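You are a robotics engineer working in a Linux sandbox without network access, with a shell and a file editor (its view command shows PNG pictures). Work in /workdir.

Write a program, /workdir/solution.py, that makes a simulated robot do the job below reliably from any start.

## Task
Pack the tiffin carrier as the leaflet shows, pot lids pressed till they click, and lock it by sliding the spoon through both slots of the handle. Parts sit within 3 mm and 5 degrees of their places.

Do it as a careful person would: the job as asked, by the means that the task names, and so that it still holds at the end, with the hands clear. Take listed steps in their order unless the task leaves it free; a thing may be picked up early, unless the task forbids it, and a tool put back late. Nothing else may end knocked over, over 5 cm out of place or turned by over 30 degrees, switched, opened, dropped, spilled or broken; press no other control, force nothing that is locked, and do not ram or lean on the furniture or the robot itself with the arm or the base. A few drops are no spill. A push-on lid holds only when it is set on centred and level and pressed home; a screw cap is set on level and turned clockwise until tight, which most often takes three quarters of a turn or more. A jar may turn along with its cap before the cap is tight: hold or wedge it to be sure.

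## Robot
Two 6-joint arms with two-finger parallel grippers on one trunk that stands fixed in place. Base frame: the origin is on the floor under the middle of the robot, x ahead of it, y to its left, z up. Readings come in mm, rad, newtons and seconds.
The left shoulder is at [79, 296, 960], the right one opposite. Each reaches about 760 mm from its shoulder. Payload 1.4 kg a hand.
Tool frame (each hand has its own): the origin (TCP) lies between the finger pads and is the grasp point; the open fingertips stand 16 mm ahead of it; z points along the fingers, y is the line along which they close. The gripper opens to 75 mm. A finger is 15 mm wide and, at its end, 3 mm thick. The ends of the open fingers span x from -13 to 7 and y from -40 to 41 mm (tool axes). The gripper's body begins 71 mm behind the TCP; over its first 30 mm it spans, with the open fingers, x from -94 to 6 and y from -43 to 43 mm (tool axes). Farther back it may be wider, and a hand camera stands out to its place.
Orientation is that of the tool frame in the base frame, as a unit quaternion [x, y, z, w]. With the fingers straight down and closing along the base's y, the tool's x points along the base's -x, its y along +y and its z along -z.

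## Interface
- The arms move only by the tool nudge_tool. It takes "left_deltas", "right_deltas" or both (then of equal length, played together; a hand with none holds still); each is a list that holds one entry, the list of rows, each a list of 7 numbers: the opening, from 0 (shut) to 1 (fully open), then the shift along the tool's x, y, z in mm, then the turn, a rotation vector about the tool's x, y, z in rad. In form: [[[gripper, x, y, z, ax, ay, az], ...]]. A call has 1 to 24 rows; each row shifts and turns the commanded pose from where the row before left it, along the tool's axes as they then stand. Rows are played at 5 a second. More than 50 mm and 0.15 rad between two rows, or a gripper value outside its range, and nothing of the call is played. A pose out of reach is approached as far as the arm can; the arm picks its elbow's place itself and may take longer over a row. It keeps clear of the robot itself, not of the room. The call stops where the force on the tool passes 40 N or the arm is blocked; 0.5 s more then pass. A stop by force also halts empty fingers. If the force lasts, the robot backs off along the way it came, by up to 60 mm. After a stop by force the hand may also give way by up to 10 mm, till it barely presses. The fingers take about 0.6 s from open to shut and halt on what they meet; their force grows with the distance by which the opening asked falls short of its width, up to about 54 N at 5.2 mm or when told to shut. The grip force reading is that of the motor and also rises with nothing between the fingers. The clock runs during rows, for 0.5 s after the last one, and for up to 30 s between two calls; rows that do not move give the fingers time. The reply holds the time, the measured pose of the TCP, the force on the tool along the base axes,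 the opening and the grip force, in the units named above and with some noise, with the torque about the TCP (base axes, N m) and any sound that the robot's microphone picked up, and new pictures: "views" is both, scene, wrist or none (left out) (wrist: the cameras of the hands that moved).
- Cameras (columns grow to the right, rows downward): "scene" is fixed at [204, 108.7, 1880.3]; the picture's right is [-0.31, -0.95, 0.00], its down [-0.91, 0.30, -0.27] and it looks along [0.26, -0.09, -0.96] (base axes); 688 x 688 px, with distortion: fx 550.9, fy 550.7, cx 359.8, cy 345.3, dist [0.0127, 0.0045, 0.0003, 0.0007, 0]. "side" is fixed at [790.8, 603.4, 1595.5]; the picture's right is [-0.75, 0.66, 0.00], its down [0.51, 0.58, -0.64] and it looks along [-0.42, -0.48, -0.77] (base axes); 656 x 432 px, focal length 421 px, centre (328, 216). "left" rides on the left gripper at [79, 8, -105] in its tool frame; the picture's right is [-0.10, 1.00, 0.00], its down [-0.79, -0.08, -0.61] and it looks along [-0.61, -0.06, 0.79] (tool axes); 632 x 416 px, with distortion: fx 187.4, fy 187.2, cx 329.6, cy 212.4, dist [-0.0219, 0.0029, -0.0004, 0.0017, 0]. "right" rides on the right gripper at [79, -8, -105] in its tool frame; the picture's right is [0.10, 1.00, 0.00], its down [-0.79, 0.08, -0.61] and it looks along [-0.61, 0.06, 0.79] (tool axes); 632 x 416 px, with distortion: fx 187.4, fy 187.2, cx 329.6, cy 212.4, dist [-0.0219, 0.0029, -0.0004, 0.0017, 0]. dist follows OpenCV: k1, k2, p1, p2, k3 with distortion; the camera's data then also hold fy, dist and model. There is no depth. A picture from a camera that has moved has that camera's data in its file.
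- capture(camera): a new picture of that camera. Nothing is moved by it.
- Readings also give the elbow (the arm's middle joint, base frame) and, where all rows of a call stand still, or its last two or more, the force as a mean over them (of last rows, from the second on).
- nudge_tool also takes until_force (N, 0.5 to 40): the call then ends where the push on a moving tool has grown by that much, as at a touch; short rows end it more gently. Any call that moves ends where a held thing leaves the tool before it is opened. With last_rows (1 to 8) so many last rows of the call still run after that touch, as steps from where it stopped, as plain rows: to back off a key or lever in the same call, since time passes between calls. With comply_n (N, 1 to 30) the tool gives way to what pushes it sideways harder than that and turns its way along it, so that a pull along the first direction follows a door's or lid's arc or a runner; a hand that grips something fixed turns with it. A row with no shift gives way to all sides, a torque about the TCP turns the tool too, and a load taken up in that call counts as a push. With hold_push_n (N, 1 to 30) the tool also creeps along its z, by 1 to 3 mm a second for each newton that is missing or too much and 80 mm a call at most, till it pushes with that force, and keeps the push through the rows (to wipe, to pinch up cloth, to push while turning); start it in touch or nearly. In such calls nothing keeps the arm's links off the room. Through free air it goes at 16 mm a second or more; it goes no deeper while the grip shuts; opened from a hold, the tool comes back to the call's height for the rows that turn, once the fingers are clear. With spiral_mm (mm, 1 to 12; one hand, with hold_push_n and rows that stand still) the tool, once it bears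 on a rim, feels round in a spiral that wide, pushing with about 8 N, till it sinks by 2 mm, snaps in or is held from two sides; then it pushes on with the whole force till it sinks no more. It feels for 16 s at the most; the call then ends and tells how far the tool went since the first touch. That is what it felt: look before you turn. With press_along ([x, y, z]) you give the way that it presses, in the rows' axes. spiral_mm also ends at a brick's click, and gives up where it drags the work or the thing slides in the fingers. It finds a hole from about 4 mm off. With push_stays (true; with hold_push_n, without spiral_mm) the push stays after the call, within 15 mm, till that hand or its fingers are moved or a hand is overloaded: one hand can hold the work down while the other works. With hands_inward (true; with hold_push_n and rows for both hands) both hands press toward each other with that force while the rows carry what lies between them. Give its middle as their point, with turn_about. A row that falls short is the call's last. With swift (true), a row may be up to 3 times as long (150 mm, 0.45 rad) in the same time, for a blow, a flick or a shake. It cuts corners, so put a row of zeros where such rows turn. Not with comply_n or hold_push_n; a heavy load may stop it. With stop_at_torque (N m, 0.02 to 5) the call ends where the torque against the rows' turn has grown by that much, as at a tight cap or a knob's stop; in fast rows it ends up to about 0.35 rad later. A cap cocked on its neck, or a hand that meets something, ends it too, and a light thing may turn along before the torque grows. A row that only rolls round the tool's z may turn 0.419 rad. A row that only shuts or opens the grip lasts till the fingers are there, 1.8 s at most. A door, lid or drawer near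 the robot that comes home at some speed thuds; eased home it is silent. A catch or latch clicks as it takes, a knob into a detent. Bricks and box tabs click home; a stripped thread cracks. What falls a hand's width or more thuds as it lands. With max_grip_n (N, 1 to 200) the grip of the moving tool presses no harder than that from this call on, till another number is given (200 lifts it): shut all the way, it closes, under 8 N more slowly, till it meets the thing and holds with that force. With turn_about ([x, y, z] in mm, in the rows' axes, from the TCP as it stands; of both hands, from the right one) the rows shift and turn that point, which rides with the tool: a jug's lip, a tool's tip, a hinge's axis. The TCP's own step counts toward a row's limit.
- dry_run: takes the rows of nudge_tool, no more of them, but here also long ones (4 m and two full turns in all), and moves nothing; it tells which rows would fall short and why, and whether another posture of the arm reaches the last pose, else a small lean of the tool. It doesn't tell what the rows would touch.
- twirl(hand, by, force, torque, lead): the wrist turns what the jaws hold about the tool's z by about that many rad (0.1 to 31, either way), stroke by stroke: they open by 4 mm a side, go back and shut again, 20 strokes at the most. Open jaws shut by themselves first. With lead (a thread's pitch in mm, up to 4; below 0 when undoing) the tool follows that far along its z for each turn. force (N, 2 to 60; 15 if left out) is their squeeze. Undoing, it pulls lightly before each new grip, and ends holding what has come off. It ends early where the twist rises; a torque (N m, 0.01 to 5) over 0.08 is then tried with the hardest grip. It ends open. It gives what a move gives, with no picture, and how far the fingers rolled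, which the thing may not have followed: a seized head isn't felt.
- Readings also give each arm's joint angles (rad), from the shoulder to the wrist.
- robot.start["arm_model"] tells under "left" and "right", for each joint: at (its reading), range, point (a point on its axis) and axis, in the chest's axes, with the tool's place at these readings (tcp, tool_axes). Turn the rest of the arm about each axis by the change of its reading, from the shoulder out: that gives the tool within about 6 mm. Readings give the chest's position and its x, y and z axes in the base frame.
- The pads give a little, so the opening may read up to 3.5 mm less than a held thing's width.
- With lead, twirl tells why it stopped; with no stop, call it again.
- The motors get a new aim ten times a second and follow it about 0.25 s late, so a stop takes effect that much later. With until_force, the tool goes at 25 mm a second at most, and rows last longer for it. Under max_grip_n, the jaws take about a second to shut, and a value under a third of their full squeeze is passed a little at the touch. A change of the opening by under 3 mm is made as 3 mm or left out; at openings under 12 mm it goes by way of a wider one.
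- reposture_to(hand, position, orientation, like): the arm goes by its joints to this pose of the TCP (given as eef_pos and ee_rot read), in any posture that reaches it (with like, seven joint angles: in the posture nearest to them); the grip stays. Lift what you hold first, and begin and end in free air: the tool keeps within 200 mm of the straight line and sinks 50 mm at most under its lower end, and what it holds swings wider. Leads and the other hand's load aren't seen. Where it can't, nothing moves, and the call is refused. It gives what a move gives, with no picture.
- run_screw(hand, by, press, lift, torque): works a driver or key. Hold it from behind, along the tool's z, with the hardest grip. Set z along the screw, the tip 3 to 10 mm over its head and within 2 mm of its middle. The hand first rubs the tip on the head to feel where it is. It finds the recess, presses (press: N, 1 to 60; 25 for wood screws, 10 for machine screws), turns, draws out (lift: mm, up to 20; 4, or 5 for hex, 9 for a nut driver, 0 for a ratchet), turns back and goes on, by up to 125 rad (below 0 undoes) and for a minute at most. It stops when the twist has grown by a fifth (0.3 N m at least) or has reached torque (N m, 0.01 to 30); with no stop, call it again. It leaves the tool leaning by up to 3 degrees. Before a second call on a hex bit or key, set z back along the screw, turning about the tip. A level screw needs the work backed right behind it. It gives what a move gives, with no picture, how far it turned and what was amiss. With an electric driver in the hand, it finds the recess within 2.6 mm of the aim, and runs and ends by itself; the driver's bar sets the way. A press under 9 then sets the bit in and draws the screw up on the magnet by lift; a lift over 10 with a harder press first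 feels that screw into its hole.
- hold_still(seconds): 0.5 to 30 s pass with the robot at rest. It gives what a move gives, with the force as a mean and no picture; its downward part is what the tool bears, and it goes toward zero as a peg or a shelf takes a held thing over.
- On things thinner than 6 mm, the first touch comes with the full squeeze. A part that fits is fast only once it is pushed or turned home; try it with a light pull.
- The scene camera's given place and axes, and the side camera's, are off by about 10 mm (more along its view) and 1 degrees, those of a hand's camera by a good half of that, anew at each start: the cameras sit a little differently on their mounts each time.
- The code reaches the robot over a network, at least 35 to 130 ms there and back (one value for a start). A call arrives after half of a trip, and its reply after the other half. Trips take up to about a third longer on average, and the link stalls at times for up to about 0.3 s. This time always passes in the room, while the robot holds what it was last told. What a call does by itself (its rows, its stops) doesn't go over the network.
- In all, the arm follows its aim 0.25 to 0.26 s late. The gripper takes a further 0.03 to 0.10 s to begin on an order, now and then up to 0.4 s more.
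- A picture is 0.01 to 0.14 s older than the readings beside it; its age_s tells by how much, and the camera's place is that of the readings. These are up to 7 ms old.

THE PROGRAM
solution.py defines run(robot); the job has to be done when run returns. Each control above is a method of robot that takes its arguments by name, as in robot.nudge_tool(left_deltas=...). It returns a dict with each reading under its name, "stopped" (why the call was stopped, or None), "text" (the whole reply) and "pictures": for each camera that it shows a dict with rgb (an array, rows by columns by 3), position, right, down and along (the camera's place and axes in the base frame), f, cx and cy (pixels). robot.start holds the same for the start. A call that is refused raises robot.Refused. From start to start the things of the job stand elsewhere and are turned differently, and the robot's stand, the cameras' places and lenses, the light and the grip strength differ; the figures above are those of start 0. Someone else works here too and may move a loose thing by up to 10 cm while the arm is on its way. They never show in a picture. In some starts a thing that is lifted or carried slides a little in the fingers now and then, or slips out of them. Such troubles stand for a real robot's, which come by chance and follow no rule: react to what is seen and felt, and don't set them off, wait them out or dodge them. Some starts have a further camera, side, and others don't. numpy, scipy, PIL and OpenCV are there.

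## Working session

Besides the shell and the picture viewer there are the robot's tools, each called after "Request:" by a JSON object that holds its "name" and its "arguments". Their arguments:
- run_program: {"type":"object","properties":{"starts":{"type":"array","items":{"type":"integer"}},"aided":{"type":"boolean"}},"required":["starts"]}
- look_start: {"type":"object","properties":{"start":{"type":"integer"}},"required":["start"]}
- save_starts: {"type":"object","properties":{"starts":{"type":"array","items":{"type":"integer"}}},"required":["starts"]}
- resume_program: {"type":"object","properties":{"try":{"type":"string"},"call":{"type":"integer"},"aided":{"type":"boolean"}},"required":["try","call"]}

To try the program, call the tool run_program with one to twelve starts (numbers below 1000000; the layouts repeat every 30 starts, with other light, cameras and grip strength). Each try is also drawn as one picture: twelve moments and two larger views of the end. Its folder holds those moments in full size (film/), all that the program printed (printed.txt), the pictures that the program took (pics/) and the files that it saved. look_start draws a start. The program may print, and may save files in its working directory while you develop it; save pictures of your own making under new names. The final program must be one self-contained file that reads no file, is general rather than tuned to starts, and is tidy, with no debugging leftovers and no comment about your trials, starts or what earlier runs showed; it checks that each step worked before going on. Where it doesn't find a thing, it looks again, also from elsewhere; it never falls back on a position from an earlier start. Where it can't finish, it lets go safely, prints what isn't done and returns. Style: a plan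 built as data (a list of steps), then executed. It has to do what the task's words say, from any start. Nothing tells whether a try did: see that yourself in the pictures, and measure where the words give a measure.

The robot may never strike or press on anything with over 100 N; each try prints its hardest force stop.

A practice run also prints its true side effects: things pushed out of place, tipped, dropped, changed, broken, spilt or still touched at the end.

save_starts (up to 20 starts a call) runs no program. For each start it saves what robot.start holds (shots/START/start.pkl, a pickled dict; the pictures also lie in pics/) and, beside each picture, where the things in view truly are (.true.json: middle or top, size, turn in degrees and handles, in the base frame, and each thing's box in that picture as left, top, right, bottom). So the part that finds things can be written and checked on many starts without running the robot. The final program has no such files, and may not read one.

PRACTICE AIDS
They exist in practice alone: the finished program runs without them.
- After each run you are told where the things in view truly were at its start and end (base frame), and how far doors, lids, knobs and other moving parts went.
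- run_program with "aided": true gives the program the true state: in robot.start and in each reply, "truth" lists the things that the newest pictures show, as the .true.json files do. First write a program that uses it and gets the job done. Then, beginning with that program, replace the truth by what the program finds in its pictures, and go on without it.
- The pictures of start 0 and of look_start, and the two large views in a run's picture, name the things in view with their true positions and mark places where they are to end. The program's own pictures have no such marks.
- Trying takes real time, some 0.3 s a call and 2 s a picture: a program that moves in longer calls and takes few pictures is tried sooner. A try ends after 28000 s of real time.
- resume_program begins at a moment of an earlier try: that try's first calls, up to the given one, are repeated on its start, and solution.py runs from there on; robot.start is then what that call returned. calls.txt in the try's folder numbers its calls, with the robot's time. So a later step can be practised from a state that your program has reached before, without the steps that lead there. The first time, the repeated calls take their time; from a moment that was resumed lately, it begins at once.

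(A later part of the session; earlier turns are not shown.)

```bash
cd /workdir && cat src/s3*.py src/s4*.py src/s5*.py
```

```text
# ---------------------------------------------------------------- pictures

# Ranges of log(red / green), log(green / blue) and log(brightness / the picture's median).
COLOURS = {
    "blue": ((-2.0, -0.08), (-2.0, -0.04), (-1.0, 2.0)),
    "green": ((-2.0, 0.05), (0.2, 3.0), (-2.0, 0.5)),
    "red": ((0.45, 3.0), (-0.3, 0.65), (-1.5, 0.5)),
    "yellow": ((0.0, 0.5), (0.8, 4.0), (-1.5, 2.0)),
    "chutney": ((0.42, 1.0), (0.12, 0.7), (0.05, 2.0)),
    "orange": ((-0.08, 0.5), (0.33, 1.4), (0.15, 2.0)),
    "white": ((-0.14, 0.17), (-0.12, 0.22), (0.1, 2.0)),
    "steel": ((-0.14, 0.17), (-0.12, 0.22), (-0.6, 2.0)),
    "black": ((-0.15, 0.24), (-0.15, 0.26), (-4.0, 0.2)),
}
DIRECTIONS = 8


def blurred(image, sigma):
    return cv2.GaussianBlur(image, (0, 0), sigma)


def direction_of(normals):
    return np.round(np.arctan2(normals[..., 1], normals[..., 0]) * DIRECTIONS / np.pi).astype(int) % DIRECTIONS


def edge_maps(tone):
    """For each direction of the normal, a map of how clearly an edge runs through each pixel."""
    dx, dy = (cv2.Sobel(tone, cv2.CV_32F, *order, scale=1 / 8) for order in ((1, 0), (0, 1)))
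    xx, yy, xy = (np.einsum("ijc,ijc->ij", a, b) for a, b in ((dx, dx), (dy, dy), (dx, dy)))
    power = np.hypot(xx - yy, 2 * xy)
    angle = 0.5 * np.arctan2(2 * xy, xx - yy)
    rows, columns = np.indices(power.shape, np.float32)
    clear = power / (power + 25)
    for step in -1, 1:
        clear *= power >= cv2.remap(power, columns + step * np.cos(angle), rows + step * np.sin(angle), cv2.INTER_LINEAR)
    return np.array([clear * np.maximum(2.5 * np.cos(2 * (angle - k * np.pi / DIRECTIONS)) - 1.5, 0)
                     for k in range(DIRECTIONS)], np.float32)


def spread_out(maps, sigma):
    """Edge maps that reach about sigma pixels, and in which mere clutter counts for nothing."""
    return np.array([(blurred(m, sigma) - blurred(m, 3 * sigma)) * 3.7 * sigma for m in maps])


class Picture:
    """One camera's picture with its lens. `pose` is where the camera is taken to be."""

    def __init__(self, data):
        rgb = np.asarray(data["rgb"])[..., :3].astype(np.float32)
        self.height, self.width = rgb.shape[:2]
        self.focal = np.array([data["f"], data.get("fy", data["f"])], float)
        self.centre = np.array([data["cx"], data["cy"]], float) - 0.5
        self.dist = np.array(data.get("dist", np.zeros(5)), float)
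        u, _, v = np.linalg.svd(np.array([data["right"], data["down"], data["along"]], float).T)
        self.pose = pose(data["position"], u @ v)
        self.tone = blurred(np.sqrt((rgb + 12) * 160), 0.6)
        red, green, blue = np.moveaxis(np.log(blurred(rgb, 0.7) + 6), 2, 0)
        bright = np.maximum(red, np.maximum(green, blue))
        self.hues = np.dstack([red - green, green - blue, bright - np.median(bright)])
        self.free = np.ones(rgb.shape[:2], np.float32)
        self.maps = {}

    def project(self, points):
        """Pixels of points in the world."""
        local = (points - self.pose[:3, 3]) @ self.pose[:3, :3]
        depth = np.maximum(local[..., 2], 1e-3)
        x, y = local[..., 0] / depth, local[..., 1] / depth
        k1, k2, p1, p2, k3 = self.dist
        r = np.minimum(x * x + y * y, 6.0)
        scale = 1 + r * (k1 + r * (k2 + r * k3))
        return np.stack([x * scale + 2 * p1 * x * y + p2 * (r + 2 * x * x),
                         y * scale + 2 * p2 * x * y + p1 * (r + 2 * y * y)], -1) * self.focal + self.centre

    def flow(self, points):
        """How the pixels of points move under a small twist of the points, as (point, 2, 6)."""
        pixels = self.project(points)
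        slopes = np.stack([(self.project(points + 0.01 * axis) - pixels) * 100 for axis in (X, Y, Z)], -1)
        return np.concatenate([slopes, np.cross(points[:, None], slopes)], -1)

    def sample(self, image, pixels):
        flat = np.clip(pixels.reshape(-1, 2), -99, 9999).astype(np.float32)
        padded = np.resize(flat, (len(flat) // 256 + 1, 256, 2))
        values = cv2.remap(image, padded, None, cv2.INTER_LINEAR, borderMode=cv2.BORDER_REPLICATE)
        return values.reshape((-1,) + image.shape[2:])[:len(flat)].reshape(pixels.shape[:-1] + image.shape[2:])

    def block_out(self, hulls):
        """Marks the picture's border and what convex bodies cover as showing nothing else."""
        covered = np.pad(np.zeros((self.height - 2, self.width - 2), np.uint8), 1, constant_values=1)
        for corners in hulls:
            cv2.fillConvexPoly(covered, cv2.convexHull(np.round(self.project(corners)).astype(np.int32)), 1)
        self.free = 1 - cv2.dilate(covered, np.ones((5, 5))).astype(np.float32)

    def shows(self, points):
        return self.sample(self.free, self.project(points)) > 0.5

    def likeness(self, colour, pixels):
        """How well the picture has that colour at the pixels, from 0 to 1."""
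        low, high = np.array(COLOURS[colour], np.float32).T
        hues = self.sample(self.hues, pixels)
        return np.clip(0.5 + np.minimum(hues - low, high - hues).min(-1) / 0.16, 0, 1)

    def edge_score(self, pixels, normals, sigma):
        """How near the pixels lie to edges that have these normals."""
        if sigma not in self.maps:
            if None not in self.maps:
                self.maps[None] = edge_maps(self.tone)
            self.maps[sigma] = spread_out(self.maps[None], sigma)
        columns = np.clip(np.round(pixels[..., 0]).astype(int), 0, self.width - 1)
        rows = np.clip(np.round(pixels[..., 1]).astype(int), 0, self.height - 1)
        return self.maps[sigma][direction_of(normals), rows, columns]

    def edges_across(self, pixels, normals, reach):
        """Offsets of the edges that cross each normal within reach, and how clear each is (0 to 1)."""
        steps = np.arange(-reach - 1.0, reach + 1.01, 0.5)
        along = normals[:, ::-1] * [1, -1]
        grid = (pixels[:, None, None] + steps[None, :, None, None] * normals[:, None, None]
                + np.array([-1.7, 0, 1.7])[None, None, :, None] * along[:, None, None])
        tone = self.sample(self.tone, grid)
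        slope = tone[:, 2:] - tone[:, :-2]
        size = np.linalg.norm(slope[:, :, 0] + slope[:, :, 1] + slope[:, :, 2], axis=-1) / 3
        clear = np.maximum(size - 0.4 * np.linalg.norm(slope[:, :, 0] - slope[:, :, 2], axis=-1), 0)[:, 1:-1]
        before, at, after = size[:, :-2], size[:, 1:-1], size[:, 2:]
        peak = (at > before) & (at >= after)
        offsets = steps[2:-2] + peak * 0.25 * (after - before) / np.maximum(2 * at - before - after, 1e-6)
        return offsets, peak * clear ** 2 / (clear ** 2 + 25) * (0.5 + 0.5 * clear / (clear + 15))


# ---------------------------------------------------------------- the arms' kinematics

class Linkage:
    """Closed-form kinematics of an arm: a turning base, three links in one plane and a two-axis wrist."""

    def __init__(self, model, chest):
        joints = np.linalg.norm(model["axis"], axis=1) > 0.5
        points, axes = np.array(model["point"])[joints] + chest, unit(np.array(model["axis"])[joints])
        tool = pose(np.array(model["tcp"]) + chest, Rotation.from_matrix(np.array(model["tool_axes"]).T).as_matrix())
        centre = points[5] + axes[5] * ((points[4] - points[5]) @ axes[5])
        self.wrist = carry(inverse(tool), centre)
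        self.base = np.r_[points[0, :2], points[1, 2]]
        self.lengths = np.linalg.norm(np.diff([self.base, *points[1:4], centre], axis=0), axis=1)
        angles, _, own_axes = self.posture(tool)
        signs = np.sign(dot(axes, own_axes))
        travel = (np.array(model["range"]) - np.array(model["at"])[:, None])[joints]
        self.limits = np.sort(angles[:, None] + signs[:, None] * travel, axis=1)

    def posture(self, tool):
        """Angles, points and axes of the six joints for a pose of the tool, or for a stack of poses."""
        offset, upper, fore, last = self.lengths
        centre, x, z = carry(tool, self.wrist), tool[..., :3, 0], tool[..., :3, 2]
        out = unit((centre - self.base) * [1, 1, 0])
        side = np.cross(Z, out)
        link = unit(z - side * dot(z, side)[..., None])
        bend_axis = np.cross(link, side)
        shoulder, wrist = self.base + offset * out, centre - last * link
        reach, rise = dot(wrist - shoulder, out), (wrist - shoulder)[..., 2]
        span = np.hypot(reach, rise)
        first = np.arctan2(rise, reach) + np.arccos(np.clip((upper ** 2 + span ** 2 - fore ** 2) / (2 * upper * span), -1, 1))
        second = np.arctan2(rise - upper * np.sin(first), reach - upper * np.cos(first))
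        third = np.arctan2(dot(link, out), -link[..., 2]) - np.pi / 2
        elbow = shoulder + upper * (np.cos(first)[..., None] * out + np.sin(first)[..., None] * Z)
        angles = [np.arctan2(out[..., 1], out[..., 0]), -first, first - second, second - third,
                  np.arcsin(np.clip(dot(z, side), -1, 1)), np.arctan2(dot(np.cross(x, bend_axis), z), -dot(x, bend_axis))]
        return (np.stack(angles, -1), np.stack([self.base + 0 * out, shoulder, elbow, wrist, centre, centre], -2),
                np.stack([Z + 0 * out, side, side, side, bend_axis, z], -2))

    def room(self, tool):
        """How many degrees a pose leaves to the nearest limit; negative where it can't be reached."""
        angles, points, _ = self.posture(tool)
        spare = np.degrees(np.minimum(angles - self.limits[:, 0], self.limits[:, 1] - angles))
        span = np.linalg.norm(points[..., 3, :] - points[..., 1, :], axis=-1)
        stretch = (self.lengths[1] + self.lengths[2] - span - 4) / 2
        fold = (np.linalg.norm((points[..., 3, :] - self.base)[..., :2], axis=-1) - 130) / 2
        return np.minimum(np.minimum(spare[..., [0, 1, 3, 5]].min(-1), spare[..., 4] - 12), np.minimum(stretch, fold))

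    def balls(self, tools):
        """Points with radii that cover the wrist's motors and the forearm, for a stack of poses."""
        _, points, axes = self.posture(tools)
        elbow, wrist, centre = points[:, 2], points[:, 3], points[:, 4]
        balls = [(centre + 40 * axes[:, 4], 38), (centre + 62 * axes[:, 4], 38), (wrist, 48)]
        balls += [(wrist + part * (elbow - wrist), 40) for part in (0.15, 0.3, 0.45, 0.6)]
        return np.stack([np.c_[place, np.full(len(place), radius)] for place, radius in balls], 1)

    # How far the arm may differ from its readings: base shift and tilt, joint zeros, sag, link lengths.
    ERROR_SIZES = np.r_[20, 20, 8, 0.003, 0.003, 0.025, 0.015, 0.02, 0.04, 0.03, 0.03, 0.012, 0.012, 0.04, 0.04, 2, 2]

    def error_modes(self, tool):
        """What each kind of error does to the wrist's centre, as small motions in the tool's axes."""
        _, points, axes = self.posture(tool)
        weight = carry(tool, self.wrist + 60 * Z)[..., None, :]
        sags = axes * dot(axes, np.cross(weight - points, -Z))[..., None] / 300
        none, links = 0 * axes, unit(np.diff(points[..., 1:4, :], axis=-2))
        turns = np.concatenate([none[..., :3, :], none[..., :2, :] + [X, Y], axes, sags[..., 1:5, :], 0 * links], -2)
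        shifts = np.cross(turns, points[..., 5:, :] - points[..., [0] * 5 + [0, 1, 2, 3, 4, 5, 1, 2, 3, 4, 0, 0], :])
        shifts[..., :3, :], shifts[..., -2:, :] = np.eye(3), links
        return np.swapaxes(np.concatenate([shifts @ tool[..., :3, :3], turns @ tool[..., :3, :3]], -1), -1, -2)


# ---------------------------------------------------------------- where things truly are

def doubt(across, up, tilt, yaw):
    """Standard deviations of a pose, from mm and degrees."""
    return np.r_[across, across, up, np.radians([tilt, tilt, yaw])]


class Belief:
    """The joint uncertainty of all estimated poses (a Kalman filter's covariance)."""

    def __init__(self):
        self.covariance = np.zeros((0, 0))
        self.nodes = []

    def enter(self, node, sizes):
        start = len(self.covariance)
        self.covariance = np.pad(self.covariance, (0, len(sizes)))
        self.nodes.append(node)
        node.slot = slice(start, start + len(sizes))
        self.loosen(node, sizes)

    def loosen(self, node, sizes, keep=1.0):
        """Keeps that share of a node's error and adds a fresh one."""
        self.covariance[node.slot] *= keep
        self.covariance[:, node.slot] *= keep
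        self.covariance[node.slot, node.slot] += np.diag(np.square(sizes))

    def correct(self, change):
        for node in self.nodes:
            node.correct(change[node.slot])

    def jacobian(self, node):
        """How a node twists in the world with each of the estimated numbers."""
        result = np.zeros((6, len(self.covariance)))
        while node is not None:
            result[:, node.slot] = node.twists()
            node = node.parent
        return result


class Node:
    """A frame whose pose in its parent is estimated."""

    def __init__(self, belief, parent, local, sizes):
        self.parent, self.local = parent, local
        belief.enter(self, sizes)

    @property
    def pose(self):
        return self.local if self.parent is None else self.parent.pose @ self.local

    def twists(self):
        return adjoint(self.pose)

    def correct(self, change):
        self.local = self.local @ from_vector(change)

    def rides_on(self, other):
        return self is other or (self.parent is not None and self.parent.rides_on(other))


class Flange(Node):
    """Where an arm's tool stands, going by its reading and by the errors learned of that arm."""

    def __init__(self, belief, linkage, reading):
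        self.linkage, self.errors = linkage, np.zeros(len(linkage.ERROR_SIZES))
        super().__init__(belief, None, reading, linkage.ERROR_SIZES)
        self.read(reading)

    def read(self, reading):
        self.reading, self.modes = reading, self.linkage.error_modes(reading)
        self.correct(0)

    def offset(self, modes):
        centre = pose(self.linkage.wrist)
        return centre @ from_vector(modes @ self.errors) @ inverse(centre)

    def correct(self, change):
        self.errors = self.errors + change
        self.local = self.reading @ self.offset(self.modes)

    def twists(self):
        return adjoint(self.reading @ pose(self.linkage.wrist)) @ self.modes

    def reading_for(self, target):
        """The reading at which the tool truly stands at the target."""
        reading = target @ inverse(self.offset(self.modes))
        for _ in range(2):
            reading = target @ inverse(self.offset(self.linkage.error_modes(reading)))
        return reading


class Body(Node):
    """A node with a shape. After a look, `seen` is the length of its edges in view, `support` how well they fit."""

    def __init__(self, belief, name, shape, parent=None):
        super().__init__(belief, parent, np.eye(4), np.zeros(6))
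        self.shape, self.seen, self.support, self.colour = shape, 0.0, 0.0, None
        self.belief, self.name = belief, name

    def loosen(self, sizes, keep=1.0):
        self.belief.loosen(self, sizes * self.shape.shown, keep)

    def settle(self, parent, frame, sizes):
        """Takes the body to be at that pose in the world, and to ride on the parent from now on."""
        self.parent, self.local = parent, frame if parent is None else inverse(parent.pose) @ frame
        self.loosen(sizes, keep=0)

    def shows_well(self):
        return self.seen > 40 and self.support > 0.28 and (self.colour is None or self.colour > 0.35)

    def solids(self):
        frame = self.pose
        return [solid.placed(frame) for solid in self.shape.solids]


class Sighting:
    """Brings the belief into line with the edges in one picture."""

    EDGE_WEIGHT = 0.35
    LEAST_SUPPORT = 0.22

    def __init__(self, belief, picture, camera, bodies, fingers=None):
        self.belief, self.picture, self.camera = belief, picture, camera
        self.bodies, self.fingers = bodies + [fingers] * (fingers is not None), fingers
        self.change = np.zeros(len(belief.covariance))
        self.random = np.random.default_rng(0)
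        self.edges = {}

    def apply(self, change):
        self.belief.correct(change)
        self.change += change
        self.picture.pose = self.camera.pose

    def pick_edges(self):
        """Keeps, of each body, the edge points that the camera can see."""
        self.picture.pose = self.camera.pose
        eye = self.picture.pose[:3, 3]
        solids = [solid for body in self.bodies for solid in body.solids()]
        outlines = [body.shape.outline(carry(inverse(body.pose), eye)) for body in self.bodies]
        owner = np.concatenate([np.full(len(points), k) for k, (points, _) in enumerate(outlines)])
        points = np.concatenate([carry(body.pose, points) for body, (points, _) in zip(self.bodies, outlines)])
        shown = self.picture.shows(points) | np.array([body is self.fingers for body in self.bodies])[owner]
        shown[shown] = ~hidden_by(solids, eye, points[shown])
        self.edges = {body: (points[shown[owner == k]], spans[shown[owner == k]])
                      for k, (body, (points, spans)) in enumerate(zip(self.bodies, outlines))
                      if shown[owner == k].sum() >= 6}
        return solids

    def linearise(self, body):
        """Pixels, normals and weights of a body's edge points, their flow, and the twist that drives it."""
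        points, spans = self.edges[body]
        frame = body.pose
        points = carry(frame, points)
        flow = self.picture.flow(points)
        tangents = np.einsum("nij,nj->ni", flow[..., :3], spans @ frame[:3, :3].T)
        weights = np.minimum(np.linalg.norm(tangents, axis=1) / 3, 1)
        twist = self.belief.jacobian(body) - self.belief.jacobian(self.camera)
        return self.picture.project(points), unit(tangents[:, ::-1] * [1, -1]), weights, flow, twist

    def search(self, bodies, covariance):
        """Tries many poses of the bodies within their doubt and moves to the best. Returns the doubt left."""
        parts = [self.linearise(body) for body in bodies if body in self.edges]
        if not parts:
            return covariance
        pixels, normals, weights = (np.concatenate([part[k] for part in parts]) for k in range(3))
        slopes = np.concatenate([flow @ twist for *_, flow, twist in parts])
        chosen = np.searchsorted(np.cumsum(weights), np.linspace(0.01, 0.999, 300) * weights.sum())
        pixels, normals, slopes = pixels[chosen], normals[chosen], slopes[chosen]
        flat = slopes.reshape(2 * len(chosen), -1)
        values, vectors = np.linalg.eigh(covariance)
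        root = vectors * np.sqrt(np.maximum(values, 0))
        _, sizes, ways = np.linalg.svd(flat @ root, full_matrices=False)
        modes, sizes = root @ ways[:6].T, sizes[:6] / np.sqrt(len(chosen)) + 1e-6
        if sizes[0] < 0.7:
            return covariance
        moves, best, width = (flat @ modes).T, np.zeros((1, 6)), np.full(6, 1.4)
        for sigma in [s for s in (8, 4, 2) if s < sizes[0]] + [1, 1]:
            tries = best[self.random.integers(len(best), size=1500)] + self.random.normal(size=(1500, 6)) * width
            tries[:len(best)], tries[-1] = best, 0
            scores = self.picture.edge_score(pixels + (tries @ moves).reshape(len(tries), -1, 2), normals, sigma)
            merit = scores.mean(1) - dot(tries, tries) * 0.15 / (weights.sum() + 10)
            best, width = tries[np.argsort(-merit)[:20]], np.minimum(0.7, 0.5 * sigma / sizes)
        self.apply(modes @ best[0])
        return covariance - (modes * (sizes ** 2 / (sizes ** 2 + 0.1))) @ modes.T

    def refine(self, bodies, sigmas):
        """Draws the bodies' edges to the nearest ones in the picture. Returns the covariance after that."""
        prior = posterior = self.belief.covariance
        bodies = [body for body in bodies if body in self.edges]
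        for sigma in sigmas if bodies else ():
            information, pull = np.zeros_like(prior), np.zeros(len(prior))
            for body in bodies:
                pixels, normals, weights, flow, twist = self.linearise(body)
                offsets, clear = self.picture.edges_across(pixels, normals, int(2.5 * sigma + 1))
                near = clear * np.exp(-0.5 * (offsets / sigma) ** 2)
                total = near.sum(1)
                trust = weights * np.minimum(total, 1) * total / (total + 0.15)
                body.seen, body.support = 3 * weights.sum(), trust.sum() / weights.sum()
                slopes = np.einsum("ni,nij->nj", normals, flow)
                trusted = slopes.T * trust * self.EDGE_WEIGHT
                information += twist.T @ (trusted @ slopes) @ twist
                pull += twist.T @ (trusted @ (dot(near, offsets) / np.maximum(total, 1e-9)))
            posterior = np.linalg.solve(np.eye(len(prior)) + prior @ information, prior)
            self.apply(posterior @ (pull + information @ self.change) - self.change)
        return (posterior + posterior.T) / 2

    def judge_colours(self, solids):
        for body in self.bodies:
            spots = carry(body.pose, body.shape.spots)
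            spots = spots[self.picture.shows(spots) & ~hidden_by(solids, self.picture.pose[:3, 3], spots)]
            enough = len(spots) >= 3 and body.shape.colour != "steel"
            body.colour = self.picture.likeness(body.shape.colour, self.picture.project(spots)).mean() if enough else None

    def run(self, groups):
        """Each group of bodies is first searched for as one. Bodies that don't fit are left as they were."""
        for body in self.bodies:
            body.seen = body.support = 0.0
        left = self.belief.covariance
        self.pick_edges()
        for group in groups:
            left = self.search(group, left)
        self.pick_edges()
        for body in sorted(self.edges, key=lambda body: -len(self.edges[body][0])):
            left = self.search([body], left)
        self.refine(self.bodies, (1.3, 1.0))
        solids = self.pick_edges()
        self.refine(self.bodies, (0.9, 0.7, 0.7))
        self.judge_colours(solids)
        fitting = [body for body in self.edges if body.support > self.LEAST_SUPPORT]
        if fitting:
            self.belief.covariance = self.refine(fitting, (0.7, 0.7, 0.7))
        else:
            self.apply(-self.change.copy())
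```

```bash
cd /workdir && cat src/s6*.py src/s7*.py src/s8*.py
```

```text
# ---------------------------------------------------------------- finding things on the table

class Search:
    """Scores a shape at every place and heading on a patch of the table, in several pictures at once."""

    CELL, LEVEL, BORDER = 3.0, 4.0, 75
    TANGENTS = np.r_[[turn(Z, k * 180 / DIRECTIONS)[:3, 0] for k in range(DIRECTIONS)], [Z]]

    def __init__(self, pictures, low, high, height):
        margin = self.BORDER * self.CELL
        xs, ys = (np.arange(low[k] - margin, high[k] + margin, self.CELL) for k in (0, 1))
        self.cells = np.stack(np.meshgrid(xs, ys, [height], indexing="ij"), -1)[:, :, 0].astype(np.float32)
        self.places = self.window(self.cells, (0, 0))
        self.pictures, self.views, self.layers, self.found = pictures, {}, {}, {}

    def window(self, image, offset):
        i, j = self.BORDER + np.clip(np.round(np.asarray(offset[:2]) / self.CELL).astype(int), -self.BORDER, self.BORDER)
        return image[i:i + image.shape[0] - 2 * self.BORDER, j:j + image.shape[1] - 2 * self.BORDER]

    def view(self, picture, level):
        """The cells' pixels at a height, their slopes along x, y and z, and how well the picture shows them."""
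        if (picture, level) not in self.views:
            pixels, above = (picture.project(self.cells + (level * self.LEVEL + z) * Z).astype(np.float32) for z in (0, 1))
            slopes = np.stack([*np.gradient(pixels, self.CELL, axis=(0, 1)), above - pixels], -1)
            area = np.abs(slopes[..., 0, 0] * slopes[..., 1, 1] - slopes[..., 0, 1] * slopes[..., 1, 0])
            self.views[picture, level] = pixels, slopes, picture.sample(picture.free, pixels) * np.minimum(4 * area, 1)
        return self.views[picture, level]

    def layer(self, level, sought):
        """How clearly a colour, or an edge along one of TANGENTS, shows at a height over each cell."""
        if (level, sought) not in self.layers:
            total = count = 0
            for picture in self.pictures:
                pixels, slopes, shown = self.view(picture, level)
                if sought in COLOURS:
                    value = picture.likeness(sought, pixels)
                else:
                    tangents = sum(slopes[..., k] * float(part) for k, part in enumerate(self.TANGENTS[sought]) if part)
                    value = picture.edge_score(pixels, tangents[..., ::-1] * np.float32([1, -1]), 1.5)
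                total, count = total + value * shown, count + shown
            self.layers[level, sought] = total / (count + 1)
        return self.layers[level, sought]

    def scores(self, shape):
        """For each place, the best score among the poses in which the shape may rest, and which pose has it."""
        eye = np.array([1, 2, 3000.0])
        points, spans = shape.outline(eye)
        shown = np.flatnonzero(~hidden_by(shape.solids, eye, points))
        shown = shown[np.linspace(0, len(shown) - 1, min(len(shown), 90)).astype(int)]
        best, which = np.full(self.places.shape[:2], -9.0), np.zeros(self.places.shape[:2], int)
        for k, rest in enumerate(shape.rests):
            ways = np.abs(unit(spans[shown]) @ rest[:3, :3].T @ self.TANGENTS.T)
            marks = [(point, way.argmax(), 1 / len(shown)) for point, way in zip(carry(rest, points[shown]), ways)
                     if way.max() > 0.92]
            for spots, weight in (shape.spots, 0.5), (shape.around, -0.4):
                marks += [(spot, shape.colour, weight / len(spots)) for spot in carry(rest, spots)]
            score = sum(self.window(self.layer(round(point[2] / self.LEVEL), sought), point) * np.float32(weight)
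                        for point, sought, weight in marks)
            which[score > best], best = k, np.maximum(score, best)
        return best, which

    def best(self, shape, is_free):
        """The likeliest pose of a shape among the places that are free, or None."""
        if shape not in self.found:
            self.found[shape] = self.scores(shape)
        scores, which = self.found[shape]
        order = np.argsort(-scores, axis=None)[:5000]
        places = self.places.reshape(-1, 3)[order].astype(float)
        free = is_free(places)
        return moved(shape.rests[which.flat[order[free.argmax()]]], places[free.argmax()]) if free.any() else None


# ---------------------------------------------------------------- the arms

class Setback(Exception):
    """A step did not go as planned. `lost` are the things that are not where they were taken to be."""

    def __init__(self, reason, lost=()):
        super().__init__(reason)
        self.lost = list(lost)


class Arm:
    """Moves one hand to true poses, making up for the arm's known errors and for its friction."""

    WIDEST = 75.0
    PLAY = doubt(0.6, 0.6, 0.15, 0.15)
    MOUNT = np.r_[3.3, 3.3, 8, np.radians([0.37] * 3)]

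    def __init__(self, robot, belief, side):
        start = robot.start
        self.robot, self.belief, self.side, self.sign = robot, belief, side, 1 if side == "left" else -1
        self.linkage = Linkage(start["arm_model"][side], np.array(start["chest position"]))
        self.command, self.bias = self.reading_in(start), np.zeros(6)
        self.flange = Flange(belief, self.linkage, self.command)
        self.hand = Node(belief, self.flange, np.eye(4), self.PLAY)
        mount = inverse(self.command) @ Picture(start["pictures"][side]).pose
        self.camera = Node(belief, self.hand, mount, self.MOUNT)
        self.fingers = Body(belief, "fingers", None, self.hand)
        self.gap = self.opening = start[side + "_finger_gap"]
        self.load, self.heard = None, ""

    @property
    def pose(self):
        return self.hand.pose

    def reading_in(self, reply):
        return pose(reply[self.side + "_eef_pos"], Rotation.from_quat(reply[self.side + "_ee_rot"]).as_matrix())

    def read(self, reply):
        reading = self.reading_in(reply)
        distance, angle = apart(self.flange.reading, reading)
        keep = np.exp(-distance / 150 - angle / 30)
        self.hand.local = from_vector(keep * to_vector(self.hand.local))
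        self.belief.loosen(self.hand, self.PLAY * np.sqrt(1 - keep ** 2), keep)
        self.flange.read(reading)
        self.gap = reply[self.side + "_finger_gap"]
        self.force = np.array(reply[self.side + "_wrist_force"], float)
        self.heard += reply["text"]

    def room(self, targets):
        """How many degrees true poses of the tool leave to the arm's limits."""
        return self.linkage.room(targets @ inverse(self.flange.offset(self.linkage.error_modes(targets))))

    def aim(self, target):
        """The command that brings the tool to a true pose."""
        reading = self.flange.reading_for(target @ inverse(self.hand.local))
        return moved(reading, self.bias[:3]) @ from_vector(np.r_[0, 0, 0, self.bias[3:]])

    def miss(self, target):
        """What the tool lacks to a true pose: a shift in the world's axes and a turn in its own."""
        return np.r_[target[:3, 3] - self.pose[:3, 3], to_vector(inverse(self.pose) @ target)[3:]]

    def play(self, commands, **options):
        """Runs through commanded poses. A stop by the robot is a setback."""
        for first in range(0, len(commands), 24):
            poses = [self.command, *commands[first:first + 24]]
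            rows = [[self.opening / self.WIDEST, *to_vector(inverse(a) @ b).tolist()] for a, b in zip(poses, poses[1:])]
            reply = self.robot.nudge_tool(**{self.side + "_deltas": [rows]}, **options)
            self.command = poses[-1]
            self.read(reply)
            short = [key for key in reply if "out of reach" in key]
            if reply["stopped"] or short:
                self.command, self.bias = self.flange.reading, np.zeros(6)
                raise Setback(f"the {self.side} arm was stopped: {reply['stopped'] or short[0]}")

    def go(self, corners, step=40):
        """Moves through free air along straight lines, with a rest at each corner."""
        commands, start = [], self.pose
        for corner in corners:
            for target in between(start, corner, step, step / 6):
                previous = commands[-1] if commands else self.command
                commands += list(between(previous, self.aim(target), 49, 8.3))
            commands, start = commands + commands[-1:], corner
        self.play(commands)
        self.bias += self.miss(corners[-1])

    def creep(self, target, tolerance=1.0, leg=50):
        """Moves straight to a pose and corrects what friction leaves. Returns how far short something stopped it."""
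        way = unit(self.miss(target)[:3]) * (np.linalg.norm(self.miss(target)[:3]) > 3)
        points = list(between(self.pose, target, leg, 20))
        for k, point in enumerate(points + [target] * 4):
            self.play(between(self.command, self.aim(point), 14, 4))
            miss = self.miss(point)
            if miss[:3] @ way > 4.5:
                return self.miss(target)[:3] @ way
            if k >= len(points) - 1 and np.linalg.norm(miss[:3]) < tolerance and np.linalg.norm(miss[3:]) < tolerance / 70:
                break
            self.bias += 0.7 * miss
        return 0.0

    def set_gap(self, opening, force=None):
        self.opening = float(opening)
        self.play([self.command] * 3, **({} if force is None else {"max_grip_n": force}))

    def hulls(self):
        """The convex pieces of the gripper that its camera sees."""
        pieces = [cuts[k:k + 2].reshape(-1, 3) for cuts in finger_cuts(self.gap) for k in range(len(cuts) - 1)]
        return [carry(self.pose, corners) for corners in pieces + [PALM, MOTOR]]

    def viewpoint(self, place, farthest):
        """A pose above all things from which the camera sees a place on the table."""
        way = (place - self.linkage.base)[:2]
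        distance = np.clip(np.linalg.norm(way) - 80, 220, farthest)
        heading = np.degrees(np.arctan2(way[1], way[0]))
        return pose((*(self.linkage.base[:2] + distance * unit(way)), TABLE_HEIGHT + 250)) @ pointing(heading, distance / 10 - 20)

    def parking(self):
        return self.viewpoint(self.linkage.base + [80, 200 * self.sign, 0], 220)


# ---------------------------------------------------------------- the table and what stands on it

TABLE_HEIGHT = 759.0
WITHIN_REACH = (200, -660), (780, 660)

# The things, in the order in which they are sought, and how many there are of each.
THINGS = [("leaflet", leaflet_shape(), 1), ("pot lid", pot_lid_shape(), 3), ("spoon", spoon_shape(), 1),
          ("carrier lid", lid_shape(), 1), ("red tin", tin_shape("red"), 1), ("green tin", tin_shape("green"), 1),
          ("yellow tin", tin_shape("yellow"), 1), ("frame", frame_shape(), 1),
          ("pot", pot_shape(), 3), ("white laddoo", laddoo_shape("white"), 2), ("roll", roll_shape(), 3),
          ("orange laddoo", laddoo_shape("orange"), 2), ("handle", handle_shape(), 1), ("divider", divider_shape(), 1)]


class World:
    """All that the program knows of the things, the hands and the cameras."""

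    def __init__(self, robot):
        self.robot, self.belief = robot, Belief()
        self.arms = [Arm(robot, self.belief, side) for side in ("left", "right")]
        self.bodies = [Body(self.belief, name, shape) for name, shape, count in THINGS for _ in range(count)]
        self.scene = Node(self.belief, None, Picture(robot.start["pictures"]["scene"]).pose,
                          np.r_[10, 10, 20, np.radians([1, 1, 1])])

    def __getitem__(self, name):
        return next(body for body in self.bodies if body.name == name)

    def solids(self, without=None):
        return [solid for body in self.bodies if not body.rides_on(without) for solid in body.solids()]

    def fits(self, body):
        """Whether the last picture showed a body, with what rides on it, where it is taken to be."""
        riders = [other for other in self.bodies if other.rides_on(body)]
        seen = sum(other.seen for other in riders)
        return seen > 40 and sum(other.seen * other.support for other in riders) > 0.25 * seen

    def take_picture(self, arm=None):
        name = arm.side if arm else "scene"
        picture = Picture(self.robot.capture(camera=name)["pictures"][name])
        picture.pose = (arm.camera if arm else self.scene).pose
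        picture.block_out(arm.hulls() if arm else [])
        return picture

    def sight(self, picture, arm=None):
        """Corrects all estimates by a picture of an arm's camera, or of the scene camera."""
        if arm is None:
            return Sighting(self.belief, picture, self.scene, self.bodies).run([self.bodies])
        arm.fingers.shape = gripper_shape(arm.gap, arm.sign)
        standing = [body for body in self.bodies if body is not arm.load]
        return Sighting(self.belief, picture, arm.camera, self.bodies, arm.fingers).run([[arm.fingers], standing])

    def look(self, arm):
        picture = self.take_picture(arm)
        self.sight(picture, arm)
        return picture

    def locate(self, sought, pictures):
        """Puts things where the pictures show them best on the table, clear of all the others."""
        search = Search(pictures, *WITHIN_REACH, TABLE_HEIGHT)
        known = [body for body in self.bodies if body not in sought and body.parent is None]

        def is_free(places):
            solids, raised = [solid for other in known for solid in other.solids()], places + 10 * Z
            free = np.any([p.shows(raised) & ~hidden_by(solids, p.pose[:3, 3], raised) for p in pictures], axis=0)
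            for other in known:
                local = carry(inverse(other.pose), places)
                free &= np.hypot(local[:, 0], local[:, 1]) > other.shape.radius + body.shape.radius
                free &= (local[:, 0] < 100) | (other.name != "leaflet")
            return free

        for body in sorted(sought, key=self.bodies.index):
            frame = search.best(body.shape, is_free)
            if frame is None:
                raise Setback(f"the {body.name} is nowhere to be seen", sought)
            body.settle(None, frame, doubt(4, 0.3, 0.3, 4) if tilt_of(frame) < 1 else doubt(4, 4, 6, 0))
            known.append(body)

    def tell_tins_apart(self, tins, pictures):
        """The tins differ in the colour of their bands."""
        solids = self.solids()

        def votes(colour, tin):
            spots = carry(tin.pose, TIN_BAND)
            return sum(picture.likeness(colour, picture.project(spots))
                       @ (picture.shows(spots) & ~hidden_by(solids, picture.pose[:3, 3], spots)) for picture in pictures)

        order = max(permutations(tins), key=lambda order: sum(votes(a.name.split()[0], b) for a, b in zip(tins, order)))
        for tin, frame in zip(tins, [tin.pose for tin in order]):
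            tin.local = frame

    def find_heading(self, body, pictures):
        """Turns a nearly round body to where its lugs, rings or straps show best."""
        def fit(frame, picture):
            eye = carry(inverse(frame), picture.pose[:3, 3])
            points, spans = body.shape.outline(eye)
            shown = picture.shows(carry(frame, points)) & ~hidden_by(body.shape.solids, eye, points)
            pixels, ahead = (picture.project(carry(frame, p[shown])) for p in (points, points + spans))
            tangents = ahead - pixels
            return picture.edge_score(pixels, tangents[:, ::-1] * [1, -1], 1) @ np.minimum(np.linalg.norm(tangents, axis=1), 4)

        turns = headings(3, 360 / len(body.shape.turns))
        best = max(turns, key=lambda way: sum(fit(body.pose @ way, picture) for picture in pictures))
        if abs(yaw_of(best)) > 4:
            body.settle(body.parent, body.pose @ best, doubt(2, 0.3, 0.3, 2))
        return abs(yaw_of(best))

    def glance(self, arm, place, farthest):
        """A parked hand goes out to look at a place, and comes back."""
        arm.go([arm.viewpoint(place, farthest)])
        picture = self.look(arm)
        arm.go([arm.parking()])
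        return picture

    def survey(self, sought):
        """With the arms parked, finds things in the scene's picture and has the hands' cameras bear that out."""
        pictures, doubtful = [self.take_picture()], sought
        for farthest in 300, 470, 400, 470, 350:
            self.locate(doubtful, pictures)
            self.sight(pictures[0])
            for arm in self.arms:
                own = [body.pose[:3, 3] for body in doubtful if arm.sign * body.pose[1, 3] >= 0]
                if own:
                    pictures.append(self.glance(arm, np.mean(own, 0) if farthest == 300 else own[0], farthest))
                    doubtful = [body for body in doubtful if not body.shows_well()]
            if not doubtful:
                break
        self.tell_tins_apart([body for body in sought if body.name.endswith("tin")], pictures)
        for body in sought:
            if body.name.endswith(("tin", "frame")):
                self.find_heading(body, pictures)
        if doubtful:
            raise Setback(f"the {doubtful[0].name} is nowhere to be seen", doubtful)


# ---------------------------------------------------------------- planning

AMPLE = 25.0


def clearance(arm, tools, gap, solids, load=None):
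    """For a stack of the tool's poses, how far the arm and its load stay from solids and from the table."""
    own = gripper_balls(gap) if load is None else np.r_[gripper_balls(gap), load]
    wrist = arm.linkage.balls(tools)
    points = np.concatenate([carry(tools, own[:, :3]), wrist[..., :3]], 1).reshape(-1, 3).astype(np.float32)
    radii = np.tile(np.r_[own[:, 3], wrist[0, :, 3]], len(tools)).astype(np.float32)
    x, y, z = np.ascontiguousarray(points.T)
    least = np.minimum(2 * (z - radii - TABLE_HEIGHT) + 2, AMPLE)
    for solid in solids:
        centre, half = solid.frame[:3, 3], np.abs(solid.frame[:3, :3]) @ solid.half_extent() + AMPLE
        near = np.flatnonzero(np.abs(y - np.float32(centre[1])) - radii < half[1])
        for column, k in (z, 2), (x, 0):
            near = near[np.abs(column[near] - centre[k]) - radii[near] < half[k]]
        if len(near):
            least[near] = np.minimum(least[near], solid.distance(points[near]) - radii[near])
    return least.reshape(len(tools), -1).min(1)


def drawn_back(tools, distance):
    """The tool, moved up as steeply as it can while its pads slide along what lies between them."""
    across = tools[..., :3, 1]
    return moved(tools, distance * unit(Z - across * across[..., 2:]))


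def strain(arm, paths, gap, solids, wanted):
    """How near each path, a row of the tool's poses, comes to the arm's limits and to obstacles."""
    flat = paths.reshape((-1,) + paths.shape[-3:])
    room = np.full(len(flat), -1.0)
    likely = np.flatnonzero(arm.linkage.room(flat[:, 0]) > -25)
    room[likely] = arm.room(flat[likely]).min(1)
    cost, reached = np.full(len(flat), np.inf), np.flatnonzero(room > 1.5)
    if len(reached):
        clear = clearance(arm, flat[reached].reshape(-1, 4, 4), gap, solids).reshape(len(reached), -1).min(1)
        cost[reached] = 10 * np.exp(-room[reached] / 4) + 10 * np.exp(-np.maximum(clear, -4) / wanted)
    return cost.reshape(paths.shape[:-3])


def route(arm, goal, solids):
    """The corners of a clear way to a goal, each with the least clearance on the way to it. A load stays level."""
    start = arm.pose
    load = arm.load and np.concatenate([solid.placed(arm.load.local).balls() for solid in arm.load.shape.solids])
    gap = arm.gap if arm.load else max(arm.gap, arm.opening)
    random = np.random.default_rng(1)
    nodes = [start, goal]
    for end in start, goal:
        backward = unit(-end[:3, 2] * [1, 1, 0] + 0.3 * end[:3, 0] * [1, 1, 0])
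        nodes += [moved(end, way * far + Z * up)
                  for way, far in ((X, 0), (-X, 50), (-X, 110), (backward, 50), (backward, 110)) for up in (0, 40, 100)][1:]
    for end in [start, goal] * 50:
        place = start[:3, 3] + random.random() * (goal - start)[:3, 3] + random.uniform((-180, -60, 0), (20, 60, 130))
        axes = turn(Z, random.uniform(-100, 100)) @ end if arm.load else pointing(*random.uniform((-60, 10), (60, 40)))
        nodes.append(pose(place, axes[:3, :3]))
    nodes = np.array(nodes)
    clear = clearance(arm, nodes, gap, solids, load)
    least = min(4, clear[0] - 1, clear[1] - 1)
    nodes = nodes[(np.arange(len(nodes)) < 2) | (clear > least + 2) & (arm.room(nodes) > 3)]
    cosine = (np.einsum("aij,bij->ab", nodes[:, :3, :3], nodes[:, :3, :3]) - 1) / 2
    costs = np.linalg.norm(nodes[:, None, :3, 3] - nodes[:, :3, 3], axis=-1) + 60 * np.arccos(np.clip(cosine, -1, 1)) + 50
    tried = {}
    while True:
        total, previous = dijkstra(costs, indices=0, return_predecessors=True)
        if not np.isfinite(total[1]):
            raise Setback(f"the {arm.side} arm finds no clear way")
        legs = [(previous[1], 1)]
        while legs[0][0]:
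            legs.insert(0, (previous[legs[0][0]], legs[0][0]))
        untried = [leg for leg in legs if leg not in tried]
        if not untried:
            return [(nodes[b], tried[a, b]) for a, b in legs]
        for a, b in untried:
            steps = between(nodes[a], nodes[b], 12, 4)
            clear = clearance(arm, steps, gap, solids, load) if arm.room(steps).min() > 0.5 else np.array([-99.0])
            tried[a, b] = clear.min()
            costs[a, b] += 150 * np.exp(-clear / 5).sum() if clear.min() > least else np.inf
```

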